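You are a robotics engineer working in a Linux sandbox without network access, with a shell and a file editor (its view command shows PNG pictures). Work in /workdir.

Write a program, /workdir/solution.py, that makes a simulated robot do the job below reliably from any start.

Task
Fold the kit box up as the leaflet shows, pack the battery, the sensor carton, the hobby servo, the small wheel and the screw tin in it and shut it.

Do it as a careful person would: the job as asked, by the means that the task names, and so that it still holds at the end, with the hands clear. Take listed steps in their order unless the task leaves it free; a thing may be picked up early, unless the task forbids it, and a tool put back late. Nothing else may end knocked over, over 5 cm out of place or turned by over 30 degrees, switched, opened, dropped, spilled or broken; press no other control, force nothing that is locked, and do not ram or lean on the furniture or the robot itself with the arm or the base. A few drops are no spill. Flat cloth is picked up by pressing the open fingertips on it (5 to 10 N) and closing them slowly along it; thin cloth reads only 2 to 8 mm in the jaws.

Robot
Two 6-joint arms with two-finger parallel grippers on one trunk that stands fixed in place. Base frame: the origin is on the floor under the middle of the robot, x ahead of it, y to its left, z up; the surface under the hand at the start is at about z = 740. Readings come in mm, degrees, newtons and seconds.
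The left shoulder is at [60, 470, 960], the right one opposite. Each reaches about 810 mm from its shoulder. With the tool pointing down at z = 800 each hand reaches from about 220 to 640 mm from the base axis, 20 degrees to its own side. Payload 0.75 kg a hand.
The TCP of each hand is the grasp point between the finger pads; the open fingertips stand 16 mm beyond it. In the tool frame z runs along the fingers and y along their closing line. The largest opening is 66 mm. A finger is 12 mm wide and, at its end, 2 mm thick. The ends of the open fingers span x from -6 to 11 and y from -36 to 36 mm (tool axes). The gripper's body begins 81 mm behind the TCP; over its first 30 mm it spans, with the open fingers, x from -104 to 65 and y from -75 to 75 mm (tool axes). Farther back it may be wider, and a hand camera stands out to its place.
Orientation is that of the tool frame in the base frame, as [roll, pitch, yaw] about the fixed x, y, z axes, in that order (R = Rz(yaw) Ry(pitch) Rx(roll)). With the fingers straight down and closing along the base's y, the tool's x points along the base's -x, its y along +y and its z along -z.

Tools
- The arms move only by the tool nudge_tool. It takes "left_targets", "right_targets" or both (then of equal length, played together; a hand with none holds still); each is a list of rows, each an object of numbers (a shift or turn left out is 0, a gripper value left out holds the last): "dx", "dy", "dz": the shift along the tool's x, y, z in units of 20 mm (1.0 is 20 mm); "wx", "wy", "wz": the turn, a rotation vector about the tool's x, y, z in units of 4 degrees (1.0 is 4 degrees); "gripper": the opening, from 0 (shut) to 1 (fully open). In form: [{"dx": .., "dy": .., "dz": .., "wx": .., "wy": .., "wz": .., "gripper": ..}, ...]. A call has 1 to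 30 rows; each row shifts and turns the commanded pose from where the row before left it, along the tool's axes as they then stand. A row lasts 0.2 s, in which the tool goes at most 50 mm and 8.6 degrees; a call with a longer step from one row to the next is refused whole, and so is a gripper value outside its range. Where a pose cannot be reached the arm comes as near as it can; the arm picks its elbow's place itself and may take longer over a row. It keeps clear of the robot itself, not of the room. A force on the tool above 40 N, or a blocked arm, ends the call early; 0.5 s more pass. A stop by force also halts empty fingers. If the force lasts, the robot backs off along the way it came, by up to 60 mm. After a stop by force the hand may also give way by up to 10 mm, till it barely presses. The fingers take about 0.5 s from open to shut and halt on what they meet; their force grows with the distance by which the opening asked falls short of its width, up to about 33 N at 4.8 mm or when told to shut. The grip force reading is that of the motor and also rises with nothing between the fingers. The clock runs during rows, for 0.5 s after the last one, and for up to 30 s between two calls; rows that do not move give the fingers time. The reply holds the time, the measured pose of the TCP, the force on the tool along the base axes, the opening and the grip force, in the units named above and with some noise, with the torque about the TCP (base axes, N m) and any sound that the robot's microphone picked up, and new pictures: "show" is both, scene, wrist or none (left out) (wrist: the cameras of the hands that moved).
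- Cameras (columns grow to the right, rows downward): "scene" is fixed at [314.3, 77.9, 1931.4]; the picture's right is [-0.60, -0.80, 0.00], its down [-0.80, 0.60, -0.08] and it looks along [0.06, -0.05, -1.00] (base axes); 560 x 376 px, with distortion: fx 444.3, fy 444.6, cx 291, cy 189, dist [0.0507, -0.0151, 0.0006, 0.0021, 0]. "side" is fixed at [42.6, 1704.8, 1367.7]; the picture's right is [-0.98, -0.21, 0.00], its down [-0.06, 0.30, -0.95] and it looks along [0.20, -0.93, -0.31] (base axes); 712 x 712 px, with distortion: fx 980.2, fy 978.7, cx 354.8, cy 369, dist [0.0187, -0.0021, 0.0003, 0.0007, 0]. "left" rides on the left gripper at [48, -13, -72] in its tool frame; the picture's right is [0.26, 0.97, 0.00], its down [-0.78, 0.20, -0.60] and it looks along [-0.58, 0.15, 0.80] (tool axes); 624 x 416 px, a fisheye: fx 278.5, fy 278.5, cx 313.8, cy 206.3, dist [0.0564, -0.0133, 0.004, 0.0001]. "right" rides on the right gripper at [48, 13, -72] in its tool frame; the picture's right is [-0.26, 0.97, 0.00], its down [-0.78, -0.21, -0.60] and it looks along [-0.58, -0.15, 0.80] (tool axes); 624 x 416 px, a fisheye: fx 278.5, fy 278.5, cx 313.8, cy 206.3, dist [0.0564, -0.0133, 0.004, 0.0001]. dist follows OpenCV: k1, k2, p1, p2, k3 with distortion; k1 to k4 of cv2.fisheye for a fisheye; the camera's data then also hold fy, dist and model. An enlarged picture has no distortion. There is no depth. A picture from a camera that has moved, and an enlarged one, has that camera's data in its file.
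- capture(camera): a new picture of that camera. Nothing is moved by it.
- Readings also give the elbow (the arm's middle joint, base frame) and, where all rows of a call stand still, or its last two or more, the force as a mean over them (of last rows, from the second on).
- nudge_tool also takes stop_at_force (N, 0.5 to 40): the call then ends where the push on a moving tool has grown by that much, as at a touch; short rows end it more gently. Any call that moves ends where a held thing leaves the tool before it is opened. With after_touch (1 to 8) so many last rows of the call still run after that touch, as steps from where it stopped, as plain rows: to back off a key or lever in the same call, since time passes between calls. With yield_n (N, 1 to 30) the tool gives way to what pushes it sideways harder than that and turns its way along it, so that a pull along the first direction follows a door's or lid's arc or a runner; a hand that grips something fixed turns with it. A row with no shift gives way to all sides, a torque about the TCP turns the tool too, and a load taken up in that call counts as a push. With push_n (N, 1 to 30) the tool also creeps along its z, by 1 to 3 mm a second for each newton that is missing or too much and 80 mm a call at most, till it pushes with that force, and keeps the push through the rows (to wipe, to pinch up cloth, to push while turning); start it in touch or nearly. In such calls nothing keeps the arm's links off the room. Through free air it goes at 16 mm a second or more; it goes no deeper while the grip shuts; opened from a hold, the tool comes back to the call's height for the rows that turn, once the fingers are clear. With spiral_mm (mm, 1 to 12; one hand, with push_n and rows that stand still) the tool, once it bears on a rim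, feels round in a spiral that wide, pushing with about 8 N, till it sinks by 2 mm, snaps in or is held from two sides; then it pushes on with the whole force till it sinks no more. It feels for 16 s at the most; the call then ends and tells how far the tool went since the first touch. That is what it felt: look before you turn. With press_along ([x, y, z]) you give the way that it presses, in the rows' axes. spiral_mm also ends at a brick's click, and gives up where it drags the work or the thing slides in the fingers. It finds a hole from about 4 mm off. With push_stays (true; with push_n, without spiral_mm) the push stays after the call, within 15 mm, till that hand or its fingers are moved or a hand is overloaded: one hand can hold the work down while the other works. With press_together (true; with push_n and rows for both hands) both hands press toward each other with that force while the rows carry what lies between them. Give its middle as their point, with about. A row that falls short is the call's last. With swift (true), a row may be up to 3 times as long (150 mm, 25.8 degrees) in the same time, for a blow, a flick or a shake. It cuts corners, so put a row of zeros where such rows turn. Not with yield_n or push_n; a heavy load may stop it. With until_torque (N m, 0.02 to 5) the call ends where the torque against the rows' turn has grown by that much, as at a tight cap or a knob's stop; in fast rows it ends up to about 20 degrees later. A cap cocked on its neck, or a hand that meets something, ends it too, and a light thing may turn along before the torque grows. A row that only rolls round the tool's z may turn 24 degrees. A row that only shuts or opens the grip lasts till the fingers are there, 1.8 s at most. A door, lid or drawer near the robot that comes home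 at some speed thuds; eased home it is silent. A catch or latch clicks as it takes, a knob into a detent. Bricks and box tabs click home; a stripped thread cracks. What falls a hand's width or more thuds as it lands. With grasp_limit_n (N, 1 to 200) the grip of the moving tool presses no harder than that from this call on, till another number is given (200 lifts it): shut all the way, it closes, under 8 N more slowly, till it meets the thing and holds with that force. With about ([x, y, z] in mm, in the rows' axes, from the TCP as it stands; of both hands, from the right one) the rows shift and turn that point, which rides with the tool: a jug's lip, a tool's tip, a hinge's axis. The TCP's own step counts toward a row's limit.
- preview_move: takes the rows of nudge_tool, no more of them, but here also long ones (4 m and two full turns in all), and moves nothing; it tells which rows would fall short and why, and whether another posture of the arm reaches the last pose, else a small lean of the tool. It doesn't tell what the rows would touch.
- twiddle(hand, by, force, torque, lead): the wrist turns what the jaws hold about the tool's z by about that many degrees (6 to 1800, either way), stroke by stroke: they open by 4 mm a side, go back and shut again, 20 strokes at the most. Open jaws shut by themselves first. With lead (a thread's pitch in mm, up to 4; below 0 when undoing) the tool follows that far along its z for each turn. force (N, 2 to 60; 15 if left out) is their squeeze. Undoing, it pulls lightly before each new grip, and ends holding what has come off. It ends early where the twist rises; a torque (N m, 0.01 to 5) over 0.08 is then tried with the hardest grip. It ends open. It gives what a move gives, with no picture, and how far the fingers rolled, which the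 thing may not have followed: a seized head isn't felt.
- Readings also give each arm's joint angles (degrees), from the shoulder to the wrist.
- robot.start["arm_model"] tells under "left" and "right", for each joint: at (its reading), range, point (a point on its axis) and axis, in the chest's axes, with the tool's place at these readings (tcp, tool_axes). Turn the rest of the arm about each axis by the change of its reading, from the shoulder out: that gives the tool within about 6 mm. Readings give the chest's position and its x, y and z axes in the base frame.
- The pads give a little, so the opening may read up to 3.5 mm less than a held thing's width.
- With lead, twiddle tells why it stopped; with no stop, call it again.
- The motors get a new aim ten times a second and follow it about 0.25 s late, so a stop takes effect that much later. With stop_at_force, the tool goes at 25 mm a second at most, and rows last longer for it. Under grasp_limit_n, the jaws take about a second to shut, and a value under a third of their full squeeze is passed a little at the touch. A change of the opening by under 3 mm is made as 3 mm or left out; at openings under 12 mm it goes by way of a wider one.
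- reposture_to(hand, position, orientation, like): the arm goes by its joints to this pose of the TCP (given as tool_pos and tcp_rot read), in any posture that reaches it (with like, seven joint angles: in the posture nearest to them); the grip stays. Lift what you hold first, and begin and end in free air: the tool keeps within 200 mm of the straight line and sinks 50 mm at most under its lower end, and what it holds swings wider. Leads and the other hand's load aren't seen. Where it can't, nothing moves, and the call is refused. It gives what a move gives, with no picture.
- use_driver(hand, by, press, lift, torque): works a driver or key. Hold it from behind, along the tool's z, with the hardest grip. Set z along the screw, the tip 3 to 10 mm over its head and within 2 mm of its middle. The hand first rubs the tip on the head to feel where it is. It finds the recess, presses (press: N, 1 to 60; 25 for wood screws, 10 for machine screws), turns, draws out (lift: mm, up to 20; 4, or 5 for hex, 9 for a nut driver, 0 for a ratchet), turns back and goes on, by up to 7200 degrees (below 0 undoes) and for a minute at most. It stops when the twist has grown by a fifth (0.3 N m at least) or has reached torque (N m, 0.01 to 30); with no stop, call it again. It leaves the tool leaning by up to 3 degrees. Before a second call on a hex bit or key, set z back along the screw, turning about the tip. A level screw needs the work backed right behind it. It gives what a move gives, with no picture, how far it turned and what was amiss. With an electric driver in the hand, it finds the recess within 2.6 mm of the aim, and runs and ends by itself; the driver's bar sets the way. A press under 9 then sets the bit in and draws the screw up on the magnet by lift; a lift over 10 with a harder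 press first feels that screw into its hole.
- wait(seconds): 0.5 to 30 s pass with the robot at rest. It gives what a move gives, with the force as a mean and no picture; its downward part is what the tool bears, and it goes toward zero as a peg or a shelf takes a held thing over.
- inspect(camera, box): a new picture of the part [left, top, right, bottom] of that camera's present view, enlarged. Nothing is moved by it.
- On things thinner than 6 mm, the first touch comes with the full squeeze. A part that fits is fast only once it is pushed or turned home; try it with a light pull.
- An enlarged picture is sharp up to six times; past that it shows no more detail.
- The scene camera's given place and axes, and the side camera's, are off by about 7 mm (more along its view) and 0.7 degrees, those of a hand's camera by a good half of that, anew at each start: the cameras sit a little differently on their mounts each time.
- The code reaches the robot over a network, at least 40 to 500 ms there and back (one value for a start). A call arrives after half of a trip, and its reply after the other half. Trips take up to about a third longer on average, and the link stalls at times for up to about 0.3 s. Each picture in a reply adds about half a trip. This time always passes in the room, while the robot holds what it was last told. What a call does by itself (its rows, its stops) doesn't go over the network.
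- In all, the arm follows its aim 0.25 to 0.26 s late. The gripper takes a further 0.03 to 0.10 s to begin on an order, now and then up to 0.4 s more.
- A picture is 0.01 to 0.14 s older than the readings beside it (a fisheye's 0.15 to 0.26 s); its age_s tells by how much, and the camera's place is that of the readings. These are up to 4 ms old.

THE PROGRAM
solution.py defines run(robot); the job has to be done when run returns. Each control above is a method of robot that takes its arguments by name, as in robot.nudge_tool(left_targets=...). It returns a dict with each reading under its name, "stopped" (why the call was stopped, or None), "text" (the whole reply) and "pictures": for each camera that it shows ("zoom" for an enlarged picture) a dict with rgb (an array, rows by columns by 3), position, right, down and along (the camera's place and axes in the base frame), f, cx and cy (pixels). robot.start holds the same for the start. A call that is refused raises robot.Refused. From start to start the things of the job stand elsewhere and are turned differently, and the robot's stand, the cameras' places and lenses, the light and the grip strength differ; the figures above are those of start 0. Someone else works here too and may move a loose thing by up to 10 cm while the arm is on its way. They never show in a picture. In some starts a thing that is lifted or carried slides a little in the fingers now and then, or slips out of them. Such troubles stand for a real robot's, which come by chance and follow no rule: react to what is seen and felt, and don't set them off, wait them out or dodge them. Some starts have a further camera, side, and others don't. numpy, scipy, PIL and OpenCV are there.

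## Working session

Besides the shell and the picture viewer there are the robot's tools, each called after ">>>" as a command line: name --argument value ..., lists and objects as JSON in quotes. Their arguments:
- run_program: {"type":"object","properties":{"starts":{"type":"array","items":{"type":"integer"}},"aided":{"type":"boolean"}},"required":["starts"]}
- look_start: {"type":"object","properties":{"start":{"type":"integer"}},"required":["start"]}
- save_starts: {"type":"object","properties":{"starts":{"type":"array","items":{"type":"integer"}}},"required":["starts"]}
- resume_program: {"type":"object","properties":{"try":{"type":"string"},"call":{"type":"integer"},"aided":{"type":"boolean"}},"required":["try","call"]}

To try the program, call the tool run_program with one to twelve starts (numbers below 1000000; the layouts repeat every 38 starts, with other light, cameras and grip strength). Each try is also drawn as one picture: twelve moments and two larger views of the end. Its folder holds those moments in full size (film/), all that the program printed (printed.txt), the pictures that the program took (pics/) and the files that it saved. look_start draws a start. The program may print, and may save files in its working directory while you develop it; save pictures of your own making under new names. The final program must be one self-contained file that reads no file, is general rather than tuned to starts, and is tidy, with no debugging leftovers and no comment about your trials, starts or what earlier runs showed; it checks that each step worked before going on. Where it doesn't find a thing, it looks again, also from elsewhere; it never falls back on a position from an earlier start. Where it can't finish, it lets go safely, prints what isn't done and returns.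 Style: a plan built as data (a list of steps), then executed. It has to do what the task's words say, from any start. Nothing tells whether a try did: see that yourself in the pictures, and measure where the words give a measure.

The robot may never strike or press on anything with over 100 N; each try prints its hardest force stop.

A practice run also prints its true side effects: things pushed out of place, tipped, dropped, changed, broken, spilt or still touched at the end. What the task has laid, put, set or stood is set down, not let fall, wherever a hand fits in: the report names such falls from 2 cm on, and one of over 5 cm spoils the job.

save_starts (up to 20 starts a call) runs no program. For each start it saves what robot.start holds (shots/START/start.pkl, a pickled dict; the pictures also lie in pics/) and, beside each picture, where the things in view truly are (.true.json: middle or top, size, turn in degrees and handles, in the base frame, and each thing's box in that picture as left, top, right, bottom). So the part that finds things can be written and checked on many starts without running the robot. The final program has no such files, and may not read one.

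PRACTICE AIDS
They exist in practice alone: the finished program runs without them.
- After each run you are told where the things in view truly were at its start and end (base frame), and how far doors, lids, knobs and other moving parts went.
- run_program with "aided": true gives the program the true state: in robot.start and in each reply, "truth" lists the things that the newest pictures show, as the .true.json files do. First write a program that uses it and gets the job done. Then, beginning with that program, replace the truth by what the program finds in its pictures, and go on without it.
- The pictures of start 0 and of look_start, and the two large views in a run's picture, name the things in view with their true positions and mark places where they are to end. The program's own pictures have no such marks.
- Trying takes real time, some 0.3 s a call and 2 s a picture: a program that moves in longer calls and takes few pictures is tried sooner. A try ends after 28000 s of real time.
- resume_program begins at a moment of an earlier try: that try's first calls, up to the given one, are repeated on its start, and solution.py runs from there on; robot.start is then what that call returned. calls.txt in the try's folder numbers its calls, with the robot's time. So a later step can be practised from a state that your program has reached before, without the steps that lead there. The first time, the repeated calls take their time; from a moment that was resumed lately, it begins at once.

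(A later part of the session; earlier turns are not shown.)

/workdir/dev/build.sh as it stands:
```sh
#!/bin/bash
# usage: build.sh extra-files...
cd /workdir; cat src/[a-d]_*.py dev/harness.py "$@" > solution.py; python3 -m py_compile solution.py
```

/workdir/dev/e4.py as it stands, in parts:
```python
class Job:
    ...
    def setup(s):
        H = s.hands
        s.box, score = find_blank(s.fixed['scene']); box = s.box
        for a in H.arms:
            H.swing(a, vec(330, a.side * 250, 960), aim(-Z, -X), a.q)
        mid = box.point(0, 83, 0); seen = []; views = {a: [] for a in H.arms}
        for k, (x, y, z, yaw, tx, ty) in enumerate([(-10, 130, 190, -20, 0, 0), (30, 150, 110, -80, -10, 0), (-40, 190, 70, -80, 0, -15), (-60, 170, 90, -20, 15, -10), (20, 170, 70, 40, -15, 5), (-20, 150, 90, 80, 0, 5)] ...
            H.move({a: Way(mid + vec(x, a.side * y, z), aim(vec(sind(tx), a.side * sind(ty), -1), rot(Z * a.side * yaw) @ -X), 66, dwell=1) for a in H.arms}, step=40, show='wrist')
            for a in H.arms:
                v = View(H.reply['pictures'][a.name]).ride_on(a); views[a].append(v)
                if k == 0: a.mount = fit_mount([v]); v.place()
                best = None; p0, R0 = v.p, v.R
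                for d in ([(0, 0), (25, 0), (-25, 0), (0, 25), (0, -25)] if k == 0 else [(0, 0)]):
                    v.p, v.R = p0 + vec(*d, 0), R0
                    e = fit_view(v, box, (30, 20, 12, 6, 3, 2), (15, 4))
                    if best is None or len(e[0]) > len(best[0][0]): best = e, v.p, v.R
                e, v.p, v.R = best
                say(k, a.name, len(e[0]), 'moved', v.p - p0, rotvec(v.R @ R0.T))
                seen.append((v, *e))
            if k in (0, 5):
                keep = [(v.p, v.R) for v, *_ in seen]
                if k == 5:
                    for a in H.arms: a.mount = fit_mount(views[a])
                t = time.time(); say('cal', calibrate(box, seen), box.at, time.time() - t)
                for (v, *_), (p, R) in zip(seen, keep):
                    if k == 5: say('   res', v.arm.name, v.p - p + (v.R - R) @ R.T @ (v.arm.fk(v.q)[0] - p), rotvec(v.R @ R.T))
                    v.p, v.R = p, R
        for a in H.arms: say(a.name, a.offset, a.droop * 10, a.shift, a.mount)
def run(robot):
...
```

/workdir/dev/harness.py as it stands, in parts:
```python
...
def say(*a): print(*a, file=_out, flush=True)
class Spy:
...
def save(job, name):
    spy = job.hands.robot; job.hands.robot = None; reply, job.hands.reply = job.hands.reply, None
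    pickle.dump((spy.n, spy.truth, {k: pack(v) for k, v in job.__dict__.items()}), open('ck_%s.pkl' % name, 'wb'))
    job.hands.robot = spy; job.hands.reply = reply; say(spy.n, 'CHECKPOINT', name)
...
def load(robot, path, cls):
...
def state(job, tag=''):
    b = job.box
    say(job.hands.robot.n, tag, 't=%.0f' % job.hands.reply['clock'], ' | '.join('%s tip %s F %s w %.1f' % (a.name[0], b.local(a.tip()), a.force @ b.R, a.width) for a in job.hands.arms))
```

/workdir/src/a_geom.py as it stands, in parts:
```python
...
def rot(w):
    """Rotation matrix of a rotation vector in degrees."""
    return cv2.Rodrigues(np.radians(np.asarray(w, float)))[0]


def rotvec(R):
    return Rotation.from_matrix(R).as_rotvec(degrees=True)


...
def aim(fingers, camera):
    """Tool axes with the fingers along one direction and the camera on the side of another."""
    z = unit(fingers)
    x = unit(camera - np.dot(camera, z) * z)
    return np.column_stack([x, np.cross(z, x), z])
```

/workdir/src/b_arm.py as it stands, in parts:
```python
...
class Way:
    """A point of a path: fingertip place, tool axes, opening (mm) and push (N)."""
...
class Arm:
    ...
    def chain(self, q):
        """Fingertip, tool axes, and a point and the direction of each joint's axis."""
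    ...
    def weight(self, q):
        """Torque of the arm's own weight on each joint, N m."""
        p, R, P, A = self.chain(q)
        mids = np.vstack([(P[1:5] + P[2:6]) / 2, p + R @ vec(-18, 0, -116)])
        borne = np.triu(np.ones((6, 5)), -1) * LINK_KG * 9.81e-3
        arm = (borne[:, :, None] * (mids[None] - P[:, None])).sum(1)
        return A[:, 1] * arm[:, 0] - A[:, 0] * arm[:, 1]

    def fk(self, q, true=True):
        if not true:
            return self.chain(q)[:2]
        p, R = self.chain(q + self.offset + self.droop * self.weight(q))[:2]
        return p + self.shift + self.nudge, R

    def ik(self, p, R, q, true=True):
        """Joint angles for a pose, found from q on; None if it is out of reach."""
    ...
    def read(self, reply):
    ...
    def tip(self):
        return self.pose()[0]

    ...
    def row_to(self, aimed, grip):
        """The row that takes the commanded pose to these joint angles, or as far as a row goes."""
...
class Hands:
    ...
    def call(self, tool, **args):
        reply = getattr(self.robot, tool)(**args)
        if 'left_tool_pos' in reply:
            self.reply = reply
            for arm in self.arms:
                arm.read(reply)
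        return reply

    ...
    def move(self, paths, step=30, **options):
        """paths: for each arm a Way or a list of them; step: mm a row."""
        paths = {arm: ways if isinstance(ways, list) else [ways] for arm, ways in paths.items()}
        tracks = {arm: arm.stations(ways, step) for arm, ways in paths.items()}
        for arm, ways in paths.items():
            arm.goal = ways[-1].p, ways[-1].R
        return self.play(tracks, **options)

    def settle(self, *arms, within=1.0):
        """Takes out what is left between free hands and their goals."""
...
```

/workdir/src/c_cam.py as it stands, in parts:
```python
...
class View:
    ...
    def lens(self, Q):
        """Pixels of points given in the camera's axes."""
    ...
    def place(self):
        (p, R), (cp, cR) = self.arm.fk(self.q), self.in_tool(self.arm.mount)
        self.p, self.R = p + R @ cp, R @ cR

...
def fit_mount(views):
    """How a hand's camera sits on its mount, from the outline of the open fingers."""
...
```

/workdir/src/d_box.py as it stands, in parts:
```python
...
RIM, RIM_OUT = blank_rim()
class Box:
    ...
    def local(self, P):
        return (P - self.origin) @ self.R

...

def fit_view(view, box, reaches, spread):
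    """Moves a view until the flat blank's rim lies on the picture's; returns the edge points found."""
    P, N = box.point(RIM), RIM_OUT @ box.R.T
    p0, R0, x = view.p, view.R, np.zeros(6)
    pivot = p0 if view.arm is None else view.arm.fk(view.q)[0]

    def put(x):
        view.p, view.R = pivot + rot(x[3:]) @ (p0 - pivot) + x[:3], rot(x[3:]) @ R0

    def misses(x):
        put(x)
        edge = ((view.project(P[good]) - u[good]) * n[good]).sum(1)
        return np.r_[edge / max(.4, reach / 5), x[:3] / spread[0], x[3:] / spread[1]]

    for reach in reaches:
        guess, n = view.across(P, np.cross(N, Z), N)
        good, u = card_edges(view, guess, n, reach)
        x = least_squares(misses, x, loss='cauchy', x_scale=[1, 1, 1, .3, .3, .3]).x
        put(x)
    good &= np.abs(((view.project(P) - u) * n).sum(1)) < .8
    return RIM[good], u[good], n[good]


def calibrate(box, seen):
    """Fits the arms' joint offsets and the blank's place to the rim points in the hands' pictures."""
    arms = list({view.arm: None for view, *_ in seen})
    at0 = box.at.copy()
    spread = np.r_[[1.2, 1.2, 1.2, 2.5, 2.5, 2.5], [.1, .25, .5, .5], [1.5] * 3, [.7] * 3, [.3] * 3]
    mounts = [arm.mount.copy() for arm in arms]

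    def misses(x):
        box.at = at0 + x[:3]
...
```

View /workdir/tmp/a.png

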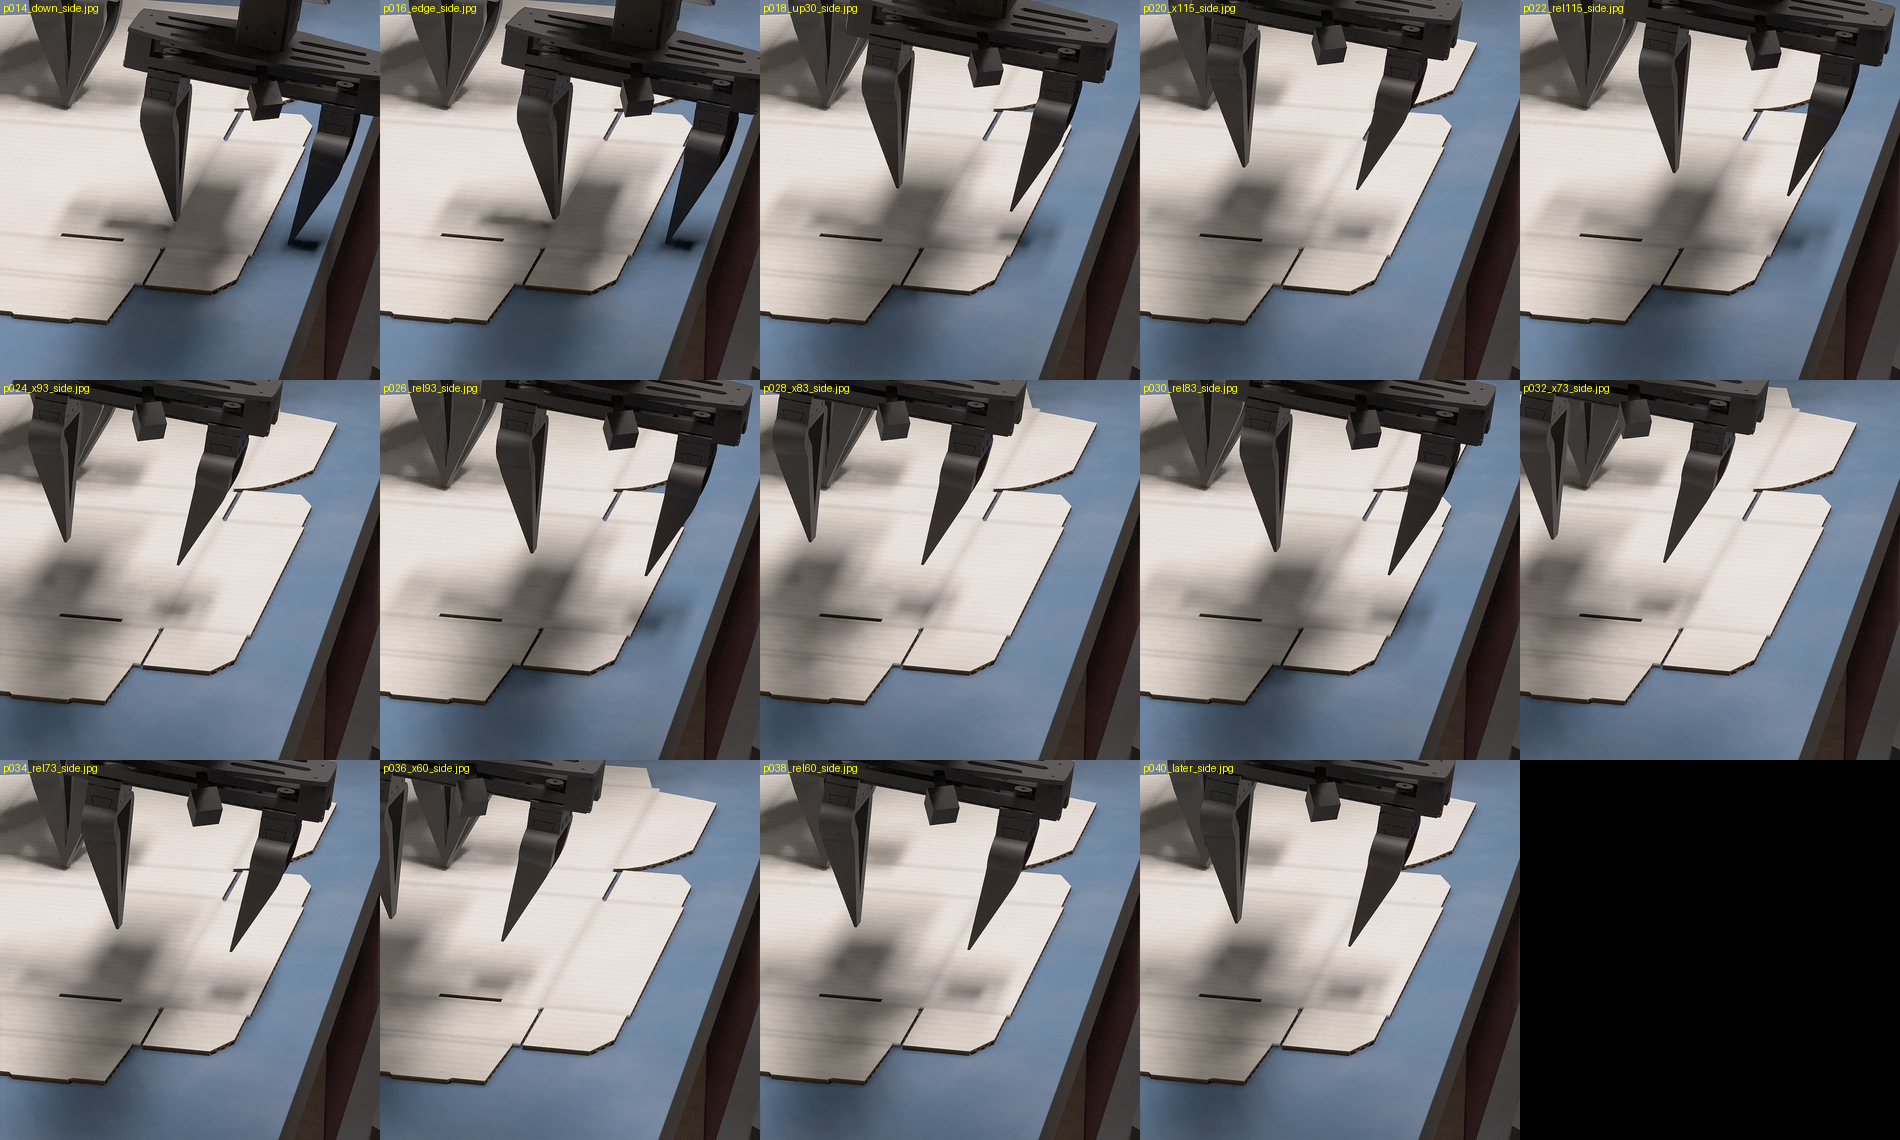

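```bash
cd /workdir; python3 - <<'EOF'
s=open('src/d_box.py').read()
s=s.replace('''    return RIM[good], u[good], n[good]
''','''    return Sight(view, box, RIM[good], u[good], n[good])
''')
s=s.replace('''def fit_view(view''','''class Sight:
    """A camera's place in box axes as found from edge points, and how sure it is."""

    def __init__(self, view, box, P, u, n):
        self.view, self.count = view, len(P)
        self.p, self.R = box.local(view.p), box.R.T @ view.R

        def edge(x):
            return ((view.lens((P - self.p - x[:3]) @ (rot(x[3:]) @ self.R)) - u) * n).sum(1)

        J = np.column_stack([edge(e * .01) - edge(e * 0) for e in np.eye(6)]) / .01
        doubt = np.linalg.inv(J.T @ J + 1e-3 * np.eye(6)) + np.diag([.7 ** 2] * 3 + [.2 ** 2] * 3)
        self.weights = np.linalg.cholesky(np.linalg.inv(doubt)).T

    def miss(self, box):
        self.view.place()
        return np.r_[box.local(self.view.p) - self.p, rotvec(box.R.T @ self.view.R @ self.R.T)]


def fit_view(view''')
a=s.index('def calibrate')
s=s[:a]+'''def calibrate(box, sights):
    """Fits the arms' joint offsets and the blank's place to what the hands' cameras saw of it."""
    arms = list({sight.view.arm: None for sight in sights})
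    at0, mounts = box.at.copy(), [arm.mount.copy() for arm in arms]
    spread = np.r_[[1.2, 1.2, 1.2, 2.5, 2.5, 2.5], [.1, .25, .5, .5], [1.5] * 3, [.7] * 3, [.3] * 3]

    def misses(x):
        box.at = at0 + x[:3]
        for arm, mount, y in zip(arms, mounts, x[3:].reshape(-1, 19)):
            arm.offset, arm.droop, arm.shift, arm.mount = y[:6], np.r_[0, y[6:10], 0], y[10:13], mount + y[13:]
        return np.concatenate([x / np.r_[30, 30, 2, np.tile(spread, len(arms))]]
                              + [sight.weights @ sight.miss(box) for sight in sights])

    fit = least_squares(misses, np.zeros(3 + 19 * len(arms)), loss='soft_l1', f_scale=2, max_nfev=15)
    return np.sqrt(np.mean(misses(fit.x)[len(fit.x):] ** 2))

'''
open('src/d_box.py','w').write(s)
s=open('dev/e4.py').read()
a=s.index('                    e = fit_view'); b=s.index('        for a in H.arms: say(a.name, a.offset')
s=s[:a]+'''                    e = fit_view(v, box, (30, 20, 12, 6, 3, 2), (15, 4))
                    if best is None or e.count > best.count: best = e
                say(k, a.name, best.count, 'miss', best.miss(box)); seen.append(best)
            if k in (0, 5):
                if k == 5:
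                    for a in H.arms: a.mount = fit_mount(views[a])
                say('cal', calibrate(box, seen), box.at)
        for e in seen: say('   res', e.view.arm.name, e.miss(box))
'''+s[b:]
open('dev/job0.py','w').write(s[:s.index('def run')])
EOF
cat > dev/e5.py <<'EOF'
def run(robot):
    job = Job(Spy(robot)); job.setup(); save(job, 'cal')
    H, box = job.hands, job.box; L, Rr = H.arms; B = box.R; P = box.point
    D = aim(-Z, -X); data = []
    def rec(tag):
        state(job, tag)
        for a in H.arms: data.append((tag, a.name, a.q.copy(), a.aimed.copy(), a.force.copy(), np.array(H.reply[a.name + '_ft_torque']), a.chain(a.q), a.weight(a.q), a.tip()))
    def shift(d):
        rows = {}
        for a in H.arms:
            p, R = a.fk(a.aimed, False); rows[a.name + '_targets'] = [a.row_to(a.ik(p + d, R, a.aimed, False), 0), {'dx': 0.}, {'dx': 0.}]
        H.call('nudge_tool', **rows)
    H.move({Rr: Way(P(0, 260, 25), D, 0), L: Way(P(0, -40, 25), D, 0, dwell=4)}); rec('hover'); H.settle(L, Rr); rec('settled')
    H.move({Rr: Way(P(0, 260, 8), D, 0), L: Way(P(0, -40, 8), D, 0, dwell=2)}, step=5); rec('low')
    for i in range(9): shift(-Z * 1.5); rec('dn')
    for d in (X, X, -X, -X, -X, -X, X, X, Y, Y, -Y, -Y, -Y, -Y, Y, Y): shift(d * 3); rec('lat')
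    for i in range(14): shift(Z * 1.5); rec('up')
    pickle.dump(data, open('data.pkl', 'wb'))
EOF
dev/build.sh dev/job0.py dev/e5.py
```

```text
(no output)
```

>>> run_program --starts '[0]' --aided true

```text
start 0: the program ran to its end; ended at 75 s after 50 calls; force stops 0; side effects: none; picture: runs/008_start0/film.png
truly, at the start (base frame, mm): kit box middle [410.0, 48.0, 741.0], turned 179.0 degrees; battery middle [540.0, 304.0, 749.0], turned 128.0 degrees; kit box inside top [410.0, 46.0, 743.0], turned 179.0 degrees; sensor carton middle [483.0, 406.0, 750.0], turned -41.0 degrees; hobby servo middle [301.0, 436.0, 750.0], turned 20.0 degrees; small wheel middle [341.0, -412.0, 750.0], turned 125.0 degrees; screw tin middle [435.0, -381.0, 750.0], turned 57.0 degrees; kit box right back ear middle [289.0, -72.0, 741.0], turned to 0.0 degrees (shut 90.0, open 0.0); kit box back wall middle [407.0, -76.0, 741.0], turned to -0.0 degrees (shut 90.0, open 0.0); kit box right lid wing middle [296.0, -194.0, 741.0], turned to 0.0 degrees (shut 90.0, open 0.0); kit box lid middle [404.0, -194.0, 741.0], turned to 0.0 degrees (shut 90.0, open 0.0); kit box right side middle [292.0, 51.0, 741.0], turned to 0.0 degrees (shut 90.0, open 0.0); kit box wall top middle [414.0, 201.0, 741.0], turned to -0.0 degrees (shut 90.0, open 0.0); kit box front wall middle [413.0, 171.0, 741.0], turned to -0.0 degrees (shut 90.0, open 0.0); kit box inner wall middle [415.0, 230.0, 741.0], turned to -0.0 degrees (shut 90.0, open 0.0); kit box right front ear middle [295.0, 173.0, 741.0], turned to -0.0 degrees (shut 90.0, open 0.0)
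truly, at the end (base frame, mm): kit box middle [411.0, 48.0, 741.0], turned 179.0 degrees; battery middle [540.0, 304.0, 749.0], turned 128.0 degrees; kit box inside top [411.0, 47.0, 743.0], turned 179.0 degrees; sensor carton middle [483.0, 406.0, 750.0], turned -41.0 degrees; hobby servo middle [301.0, 436.0, 750.0], turned 20.0 degrees; small wheel middle [341.0, -412.0, 750.0], turned 125.0 degrees; screw tin middle [435.0, -381.0, 750.0], turned 57.0 degrees; kit box lid middle [405.0, -193.0, 741.0], turned to -0.0 degrees (shut 90.0, open 0.0); kit box front wall middle [414.0, 171.0, 742.0], turned to 0.0 degrees (shut 90.0, open 0.0); kit box lid flap middle [402.0, -306.0, 742.0], turned to 0.1 degrees (shut 90.0, open 0.0); kit box right lid wing middle [297.0, -194.0, 742.0], turned to 0.1 degrees (shut 90.0, open 0.0); kit box wall top middle [415.0, 201.0, 742.0], turned to -0.0 degrees (shut 90.0, open 0.0); kit box left lid wing middle [513.0, -199.0, 742.0], turned to 0.1 degrees (shut 90.0, open 0.0); kit box right side middle [293.0, 51.0, 742.0], turned to 0.0 degrees (shut 90.0, open 0.0); kit box left side middle [529.0, 45.0, 742.0], turned to 0.0 degrees (shut 90.0, open 0.0); kit box inner wall middle [415.0, 231.0, 742.0], turned to -0.0 degrees (shut 90.0, open 0.0)
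truly, parts that move: kit box right back ear turns from 90 (shut) to 0 (open) degrees: 0 at the start, 0 to 0 on the way, 0 at the end; kit box back wall turns from 90 (shut) to 0 (open) degrees: -0 at the start, -0 to -0 on the way, -0 at the end; kit box right lid wing turns from 90 (shut) to 0 (open) degrees: 0 at the start, 0 to 0.1 on the way, 0.1 at the end; kit box lid turns from 90 (shut) to 0 (open) degrees: 0 at the start, 0 to 0 on the way, -0 at the end; kit box right side turns from 90 (shut) to 0 (open) degrees: 0 at the start, 0 to 0 on the way, 0 at the end; kit box wall top turns from 90 (shut) to 0 (open) degrees: -0 at the start, -0 to -0 on the way, -0 at the end; kit box front wall turns from 90 (shut) to 0 (open) degrees: -0 at the start, -0 to -0 on the way, 0 at the end; kit box inner wall turns from 90 (shut) to 0 (open) degrees: -0 at the start, -0 to -0 on the way, -0 at the end
```

```bash
cd /workdir; d=$(ls -d runs/*|tail -1); cat $d/out.txt | cut -c1-220 | tail -n +14; python3 - <<EOF
import pickle,numpy as np
np.set_printoptions(precision=2,suppress=True,linewidth=200)
D=pickle.load(open('$d/data.pkl','rb'))
for h in('left','right'):
    E=[];T=[]
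    for tag,n,q,aim,F,M,(tip,R,P,A),G,_ in D:
        if n!=h or tag not in('lat',): continue
        tcp=tip-R@[3.3,0,16.5]
        E.append(aim-q);T.append(np.cross(A,tcp-P)@F/1000+A@M)
    E=np.array(E);T=np.array(T)
    print(h,[ (round(np.polyfit(T[:,j],E[:,j],1)[0],2),round(np.corrcoef(T[:,j],E[:,j])[0,1],2),round(np.ptp(T[:,j]),2)) for j in range(6)])
EOF
```

```text
cal 0.6231190276356802 [409.9  42.6 178.1]
   res left [-0.1  0.7  0.6 -0.1  0.1  0.1]
   res right [0.7 0.1 0.6 0.  0.1 0.2]
   res left [-1.7 -0.3 -0.1 -0.1 -0.2 -0.1]
   res right [-1.8 -0.1 -0.2  0.1 -0.3  0. ]
   res left [ 0.4 -0.1 -0.7  0.2 -0.1  0. ]
   res right [ 0.4 -0.1 -0.4 -0.1  0.  -0.1]
   res left [ 0.4  0.3  0.   0.1 -0.  -0.1]
   res right [ 0.3  0.3 -0.4  0.   0.2  0.2]
   res left [ 0.3 -0.1 -0.2 -0.1  0.1 -0.1]
   res right [-1.7 -1.2 -0.6  0.2 -0.5 -0.2]
   res left [ 0.2 -0.4  0.5  0.1 -0.1 -0. ]
   res right [ 0.5  0.3  0.1 -0.2  0.3 -0.3]
left [-0.2  0.2 -0.8  2.2 -1.   0.8] [ 0.  -0.   1.8 -0.7  2.1  0. ] [ 0.  -0.1 -0.3] [ 2.3  1.7  3.7  0.2  0.2 -0.1]
right [ 0.2  0.5 -0.8 -2.2  1.9  1.9] [ 0.  -0.   1.   1.4 -0.6  0. ] [-0.   0.1  0.8] [ 6.6 -2.4  2.6  0.  -0.1 -0.4]
8 CHECKPOINT cal
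9 hover t=26 l tip [  0.2 -37.8  26.1] F [ 2.8 -3.1  0.6] w 0.0 | r tip [  0.9 260.4  24.6] F [0.3 0.4 0.9] w 0.0
10 settled t=27 l tip [ -0.4 -39.7  24.9] F [-0.4  1.2  0.6] w 0.0 | r tip [  0.2 260.1  24.9] F [-1.5 -1.8 -0.8] w 0.0
11 low t=28 l tip [ -0.4 -39.2   9.2] F [-0.6  0.4  1.4] w 0.0 | r tip [  1.  259.9   8.3] F [-0.  -0.1  0.9] w 0.0
12 dn t=30 l tip [ -0.1 -39.5   7.8] F [-0.9  0.7  1.1] w 0.0 | r tip [  0.6 259.9   6.8] F [-0.4 -0.2  1. ] w 0.0
13 dn t=31 l tip [ -0.1 -39.5   6.4] F [-0.9  0.4  1.2] w 0.0 | r tip [  0.8 260.4   5.1] F [-0.3 -0.4  1.3] w 0.0
14 dn t=32 l tip [ -0.  -39.6   4.9] F [-0.3  0.6  1.2] w 0.0 | r tip [  0.5 260.1   3.5] F [-0.1 -0.3  1.2] w 0.0
15 dn t=33 l tip [  0.1 -39.8   3.4] F [-0.7  0.7  0.8] w 0.0 | r tip [  0.6 260.2   2.4] F [0.1 0.3 4.5] w 0.0
16 dn t=34 l tip [  0.2 -39.8   2.8] F [-0.5 -0.1  6. ] w 0.0 | r tip [  0.5 260.2   2.3] F [0.8 1.2 7.3] w 0.0
17 dn t=36 l tip [  0.1 -39.9   2.8] F [ 0.4 -0.8  8.6] w 0.0 | r tip [  0.4 260.2   2.2] F [ 2.8  2.5 10.7] w 0.0
18 dn t=37 l tip [  0.  -39.9   2.7] F [ 2.3 -2.2 11. ] w 0.0 | r tip [  0.3 260.2   2.1] F [ 3.8  2.8 13.3] w 0.0
19 dn t=38 l tip [  0.  -39.9   2.7] F [ 2.8 -3.3 12.7] w 0.0 | r tip [  0.2 260.2   2. ] F [ 4.4  4.1 16.2] w 0.0
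20 dn t=39 l tip [ -0.1 -39.8   2.6] F [ 4.4 -4.5 14.8] w 0.0 | r tip [  0.1 260.2   1.9] F [ 6.8  5.8 20.7] w 0.0
21 lat t=40 l tip [ -0.3 -39.8   2.5] F [ 8.1 -8.  16.8] w 0.0 | r tip [ -0.  260.3   2.1] F [11.1  7.7 24. ] w 0.0
22 lat t=42 l tip [ -2.1 -39.4   2.6] F [ 9.7 -8.9 18.5] w 0.0 | r tip [ -1.8 260.1   2. ] F [11.9  8.7 25.2] w 0.0
23 lat t=43 l tip [ -2.2 -39.4   2.6] F [ 6.  -5.7 18.3] w 0.0 | r tip [ -1.9 260.1   2. ] F [ 8.9  6.5 24.4] w 0.0
24 lat t=44 l tip [ -2.1 -39.4   2.7] F [ 3.3 -3.6 17.6] w 0.0 | r tip [ -1.9 260.    2.1] F [ 6.1  5.1 23. ] w 0.0
25 lat t=45 l tip [ -2.  -39.5   2.8] F [ 0.1 -0.7 14.7] w 0.0 | r tip [ -1.8 260.    2.1] F [ 3.   3.6 20.4] w 0.0
26 lat t=46 l tip [ -2.  -39.5   2.9] F [-1.8 -0.5 14.4] w 0.0 | r tip [ -1.7 259.9   2.3] F [ 0.5  2.1 19.3] w 0.0
27 lat t=48 l tip [ -2.  -39.5   2.9] F [ 1.1 -2.3 11.8] w 0.0 | r tip [ -1.7 259.9   2.3] F [ 3.8  3.3 19.1] w 0.0
28 lat t=49 l tip [ -2.  -39.5   2.8] F [ 3.5 -4.5 13.2] w 0.0 | r tip [ -1.7 260.    2.2] F [ 6.2  5.5 21.1] w 0.0
29 lat t=50 l tip [ -2.1 -39.6   2.8] F [ 0.9 -1.1 12.9] w 0.0 | r tip [ -1.8 260.    2.2] F [ 7.7  7.5 22.6] w 0.0
30 lat t=51 l tip [ -2.1 -39.6   2.8] F [-1.8  2.7 12.9] w 0.0 | r tip [ -1.8 259.9   2.1] F [ 9.8  9.3 23.7] w 0.0
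31 lat t=53 l tip [ -2.1 -39.5   2.9] F [ 1.6 -0.9 10.4] w 0.0 | r tip [ -1.8 259.9   2.1] F [ 7.   7.5 24.1] w 0.0
32 lat t=54 l tip [ -2.1 -39.6   2.8] F [ 3.  -3.  11.7] w 0.0 | r tip [ -1.9 260.    2.2] F [ 6.1  5.2 22.6] w 0.0
33 lat t=55 l tip [ -2.2 -39.4   2.8] F [ 5.5 -6.6 14.5] w 0.0 | r tip [ -1.9 260.    2.2] F [ 3.9  2.4 20.1] w 0.0
34 lat t=56 l tip [ -2.2 -39.4   2.8] F [ 8.5 -9.7 17.5] w 0.0 | r tip [ -2.1 260.1   2.1] F [ 2.2  0.4 18.2] w 0.0
35 lat t=57 l tip [ -2.2 -39.4   2.7] F [ 4.8 -6.6 19.1] w 0.0 | r tip [ -2.1 260.1   2.1] F [ 3.3  2.  17. ] w 0.0
36 lat t=59 l tip [ -2.2 -39.4   2.7] F [ 2.5 -2.9 16.4] w 0.0 | r tip [ -2.  260.    2.1] F [ 5.6  4.5 19.6] w 0.0
37 up t=60 l tip [ -2.2 -39.4   2.8] F [ 1.7 -1.9 15.2] w 0.0 | r tip [ -2.  260.    2.2] F [ 5.5  3.9 17.9] w 0.0
38 up t=61 l tip [ -2.1 -39.4   2.8] F [ 1.1 -1.2 14.1] w 0.0 | r tip [ -1.9 260.    2.4] F [ 3.6  2.9 14.3] w 0.0
39 up t=62 l tip [ -2.1 -39.4   2.8] F [ 2.4 -2.3 11.3] w 0.0 | r tip [ -1.9 260.    2.4] F [ 2.6  2.4 11.6] w 0.0
40 up t=63 l tip [ -2.1 -39.4   2.9] F [ 1.1 -1.7 10. ] w 0.0 | r tip [ -1.6 260.    2.3] F [1.3 0.5 9.2] w 0.0
41 up t=65 l tip [ -2.  -39.5   2.9] F [-0.   0.1  7. ] w 0.0 | r tip [ -1.5 260.    2.4] F [ 0.2 -0.   6.2] w 0.0
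42 up t=66 l tip [ -2.  -39.5   3. ] F [-1.1  0.7  5.3] w 0.0 | r tip [ -1.5 259.9   2.4] F [-0.5 -0.7  3.9] w 0.0
43 up t=67 l tip [ -1.3 -39.8   2.9] F [-1.7  1.8  2.9] w 0.0 | r tip [ -0.4 260.5   2.6] F [-0.9 -1.1  1.9] w 0.0
44 up t=68 l tip [ -1.  -40.    2.9] F [-2.4  2.4  2.6] w 0.0 | r tip [  0.3 260.9   2.5] F [-0.2 -0.7  0.4] w 0.0
45 up t=69 l tip [  0.  -41.1   2.6] F [-1.1  1.2  0. ] w 0.0 | r tip [  1.3 261.5   2.7] F [-0.5 -0.6 -0.1] w 0.0
46 up t=71 l tip [  0.1 -41.2   2.5] F [-1.9  1.9  0.2] w 0.0 | r tip [  1.7 261.9   2.8] F [-0.6 -0.5 -0.8] w 0.0
47 up t=72 l tip [  1.4 -42.4   2.7] F [-0.6  0.6 -0.3] w 0.0 | r tip [  1.8 262.2   2.6] F [-1.3 -0.7 -1.1] w 0.0
48 up t=73 l tip [  1.5 -42.5   2.7] F [-1.6  1.8 -0.9] w 0.0 | r tip [  3.  263.    2.9] F [-0.9 -0.5 -1.2] w 0.0
49 up t=74 l tip [  1.8 -42.8   2.8] F [-1.6  2.  -0.9] w 0.0 | r tip [  3.3 263.2   3.1] F [-1.2 -1.2 -1.8] w 0.0
50 up t=76 l tip [  2.6 -43.7   3.1] F [-1.3  1.3 -1.1] w 0.0 | r tip [  4.2 264.1   3.6] F [-1.4 -1.2 -2.3] w 0.0
left [(np.float64(-0.77), np.float64(-0.87), np.float64(1.13)), (np.float64(0.13), np.float64(0.51), np.float64(2.88)), (np.float64(-0.37), np.float64(-0.94), np.float64(4.44)), (np.float64(-0.2), np.float64(-0.45), np.float64(0.43)), (np.float64(-0.2), np.float64(-0.51), np.float64(3.33)), (np.float64(-3.98), np.float64(-0.55), np.float64(0.11))]
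right [(np.float64(-0.89), np.float64(-0.92), np.float64(1.03)), (np.float64(0.07), np.float64(0.18), np.float64(1.59)), (np.float64(-0.27), np.float64(-0.9), np.float64(4.2)), (np.float64(-0.57), np.float64(-0.5), np.float64(0.4)), (np.float64(-0.31), np.float64(-0.68), np.float64(2.68)), (np.float64(-9.11), np.float64(-0.64), np.float64(0.08))]
```

```bash
cd /workdir; ls -la . src dev runs; wc -l src/*.py dev/*.py
```

```text
.:
total 80
drwxr-xr-x 10 agent agent  4096 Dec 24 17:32 .
drwxr-xr-x 22 root  root   4096 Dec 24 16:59 ..
drwxr-xr-x  2 agent agent  4096 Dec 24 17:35 __pycache__
drwxr-xr-x  2 agent agent  4096 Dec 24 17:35 dev
drwxr-xr-x  2 agent agent  4096 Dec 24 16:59 pics
drwxr-xr-x 10 agent agent  4096 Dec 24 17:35 runs
drwxr-xr-x 40 agent agent  4096 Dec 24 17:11 shots
-rw-r--r--  1 agent agent 34583 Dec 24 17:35 solution.py
drwxr-xr-x  2 agent agent  4096 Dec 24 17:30 src
drwxr-xr-x  3 agent agent  4096 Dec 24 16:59 start0
drwxr-xr-x  2 agent agent  4096 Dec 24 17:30 tmp

dev:
total 64
drwxr-xr-x  2 agent agent 4096 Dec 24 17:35 .
drwxr-xr-x 10 agent agent 4096 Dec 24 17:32 ..
-rwxr-xr-x  1 agent agent  146 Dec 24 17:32 build.sh
-rw-r--r--  1 agent agent 1064 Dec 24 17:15 e1.py
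-rw-r--r--  1 agent agent  796 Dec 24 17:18 e2.py
-rw-r--r--  1 agent agent 1336 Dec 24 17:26 e3.py
-rw-r--r--  1 agent agent 3714 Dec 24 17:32 e4.py
-rw-r--r--  1 agent agent 1102 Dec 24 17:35 e5.py
-rw-r--r--  1 agent agent 4509 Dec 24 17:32 harness.py
-rw-r--r--  1 agent agent 1911 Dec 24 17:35 job0.py
-rw-r--r--  1 agent agent 3076 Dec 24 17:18 lib0.py
-rw-r--r--  1 agent agent  763 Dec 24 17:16 mont.py
-rw-r--r--  1 agent agent  622 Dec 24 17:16 util.py
-rw-r--r--  1 agent agent 4211 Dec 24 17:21 vis0.py

runs:
total 40
drwxr-xr-x 10 agent agent 4096 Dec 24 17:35 .
drwxr-xr-x 10 agent agent 4096 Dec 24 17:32 ..
drwxr-xr-x  4 agent agent 4096 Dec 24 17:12 003_start6
drwxr-xr-x  4 agent agent 4096 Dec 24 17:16 004_start1
drwxr-xr-x  4 agent agent 4096 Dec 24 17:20 005_start0
drwxr-xr-x  4 agent agent 4096 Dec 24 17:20 005_start8
drwxr-xr-x  4 agent agent 4096 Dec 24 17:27 006_start0
drwxr-xr-x  4 agent agent 4096 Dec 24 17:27 006_start8
drwxr-xr-x  4 agent agent 4096 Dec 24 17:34 007_start0
drwxr-xr-x  4 agent agent 4096 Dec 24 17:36 008_start0

src:
total 44
drwxr-xr-x  2 agent agent  4096 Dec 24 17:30 .
drwxr-xr-x 10 agent agent  4096 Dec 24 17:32 ..
-rw-r--r--  1 agent agent  1115 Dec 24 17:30 a_geom.py
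-rw-r--r--  1 agent agent 10270 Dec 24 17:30 b_arm.py
-rw-r--r--  1 agent agent  6893 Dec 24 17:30 c_cam.py
-rw-r--r--  1 agent agent  8783 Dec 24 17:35 d_box.py
   54 src/a_geom.py
  216 src/b_arm.py
  150 src/c_cam.py
  192 src/d_box.py
   21 dev/e1.py
   13 dev/e2.py
   18 dev/e3.py
   50 dev/e4.py
   18 dev/e5.py
   73 dev/harness.py
   29 dev/job0.py
   57 dev/lib0.py
   15 dev/mont.py
   14 dev/util.py
   68 dev/vis0.py
  988 total
```

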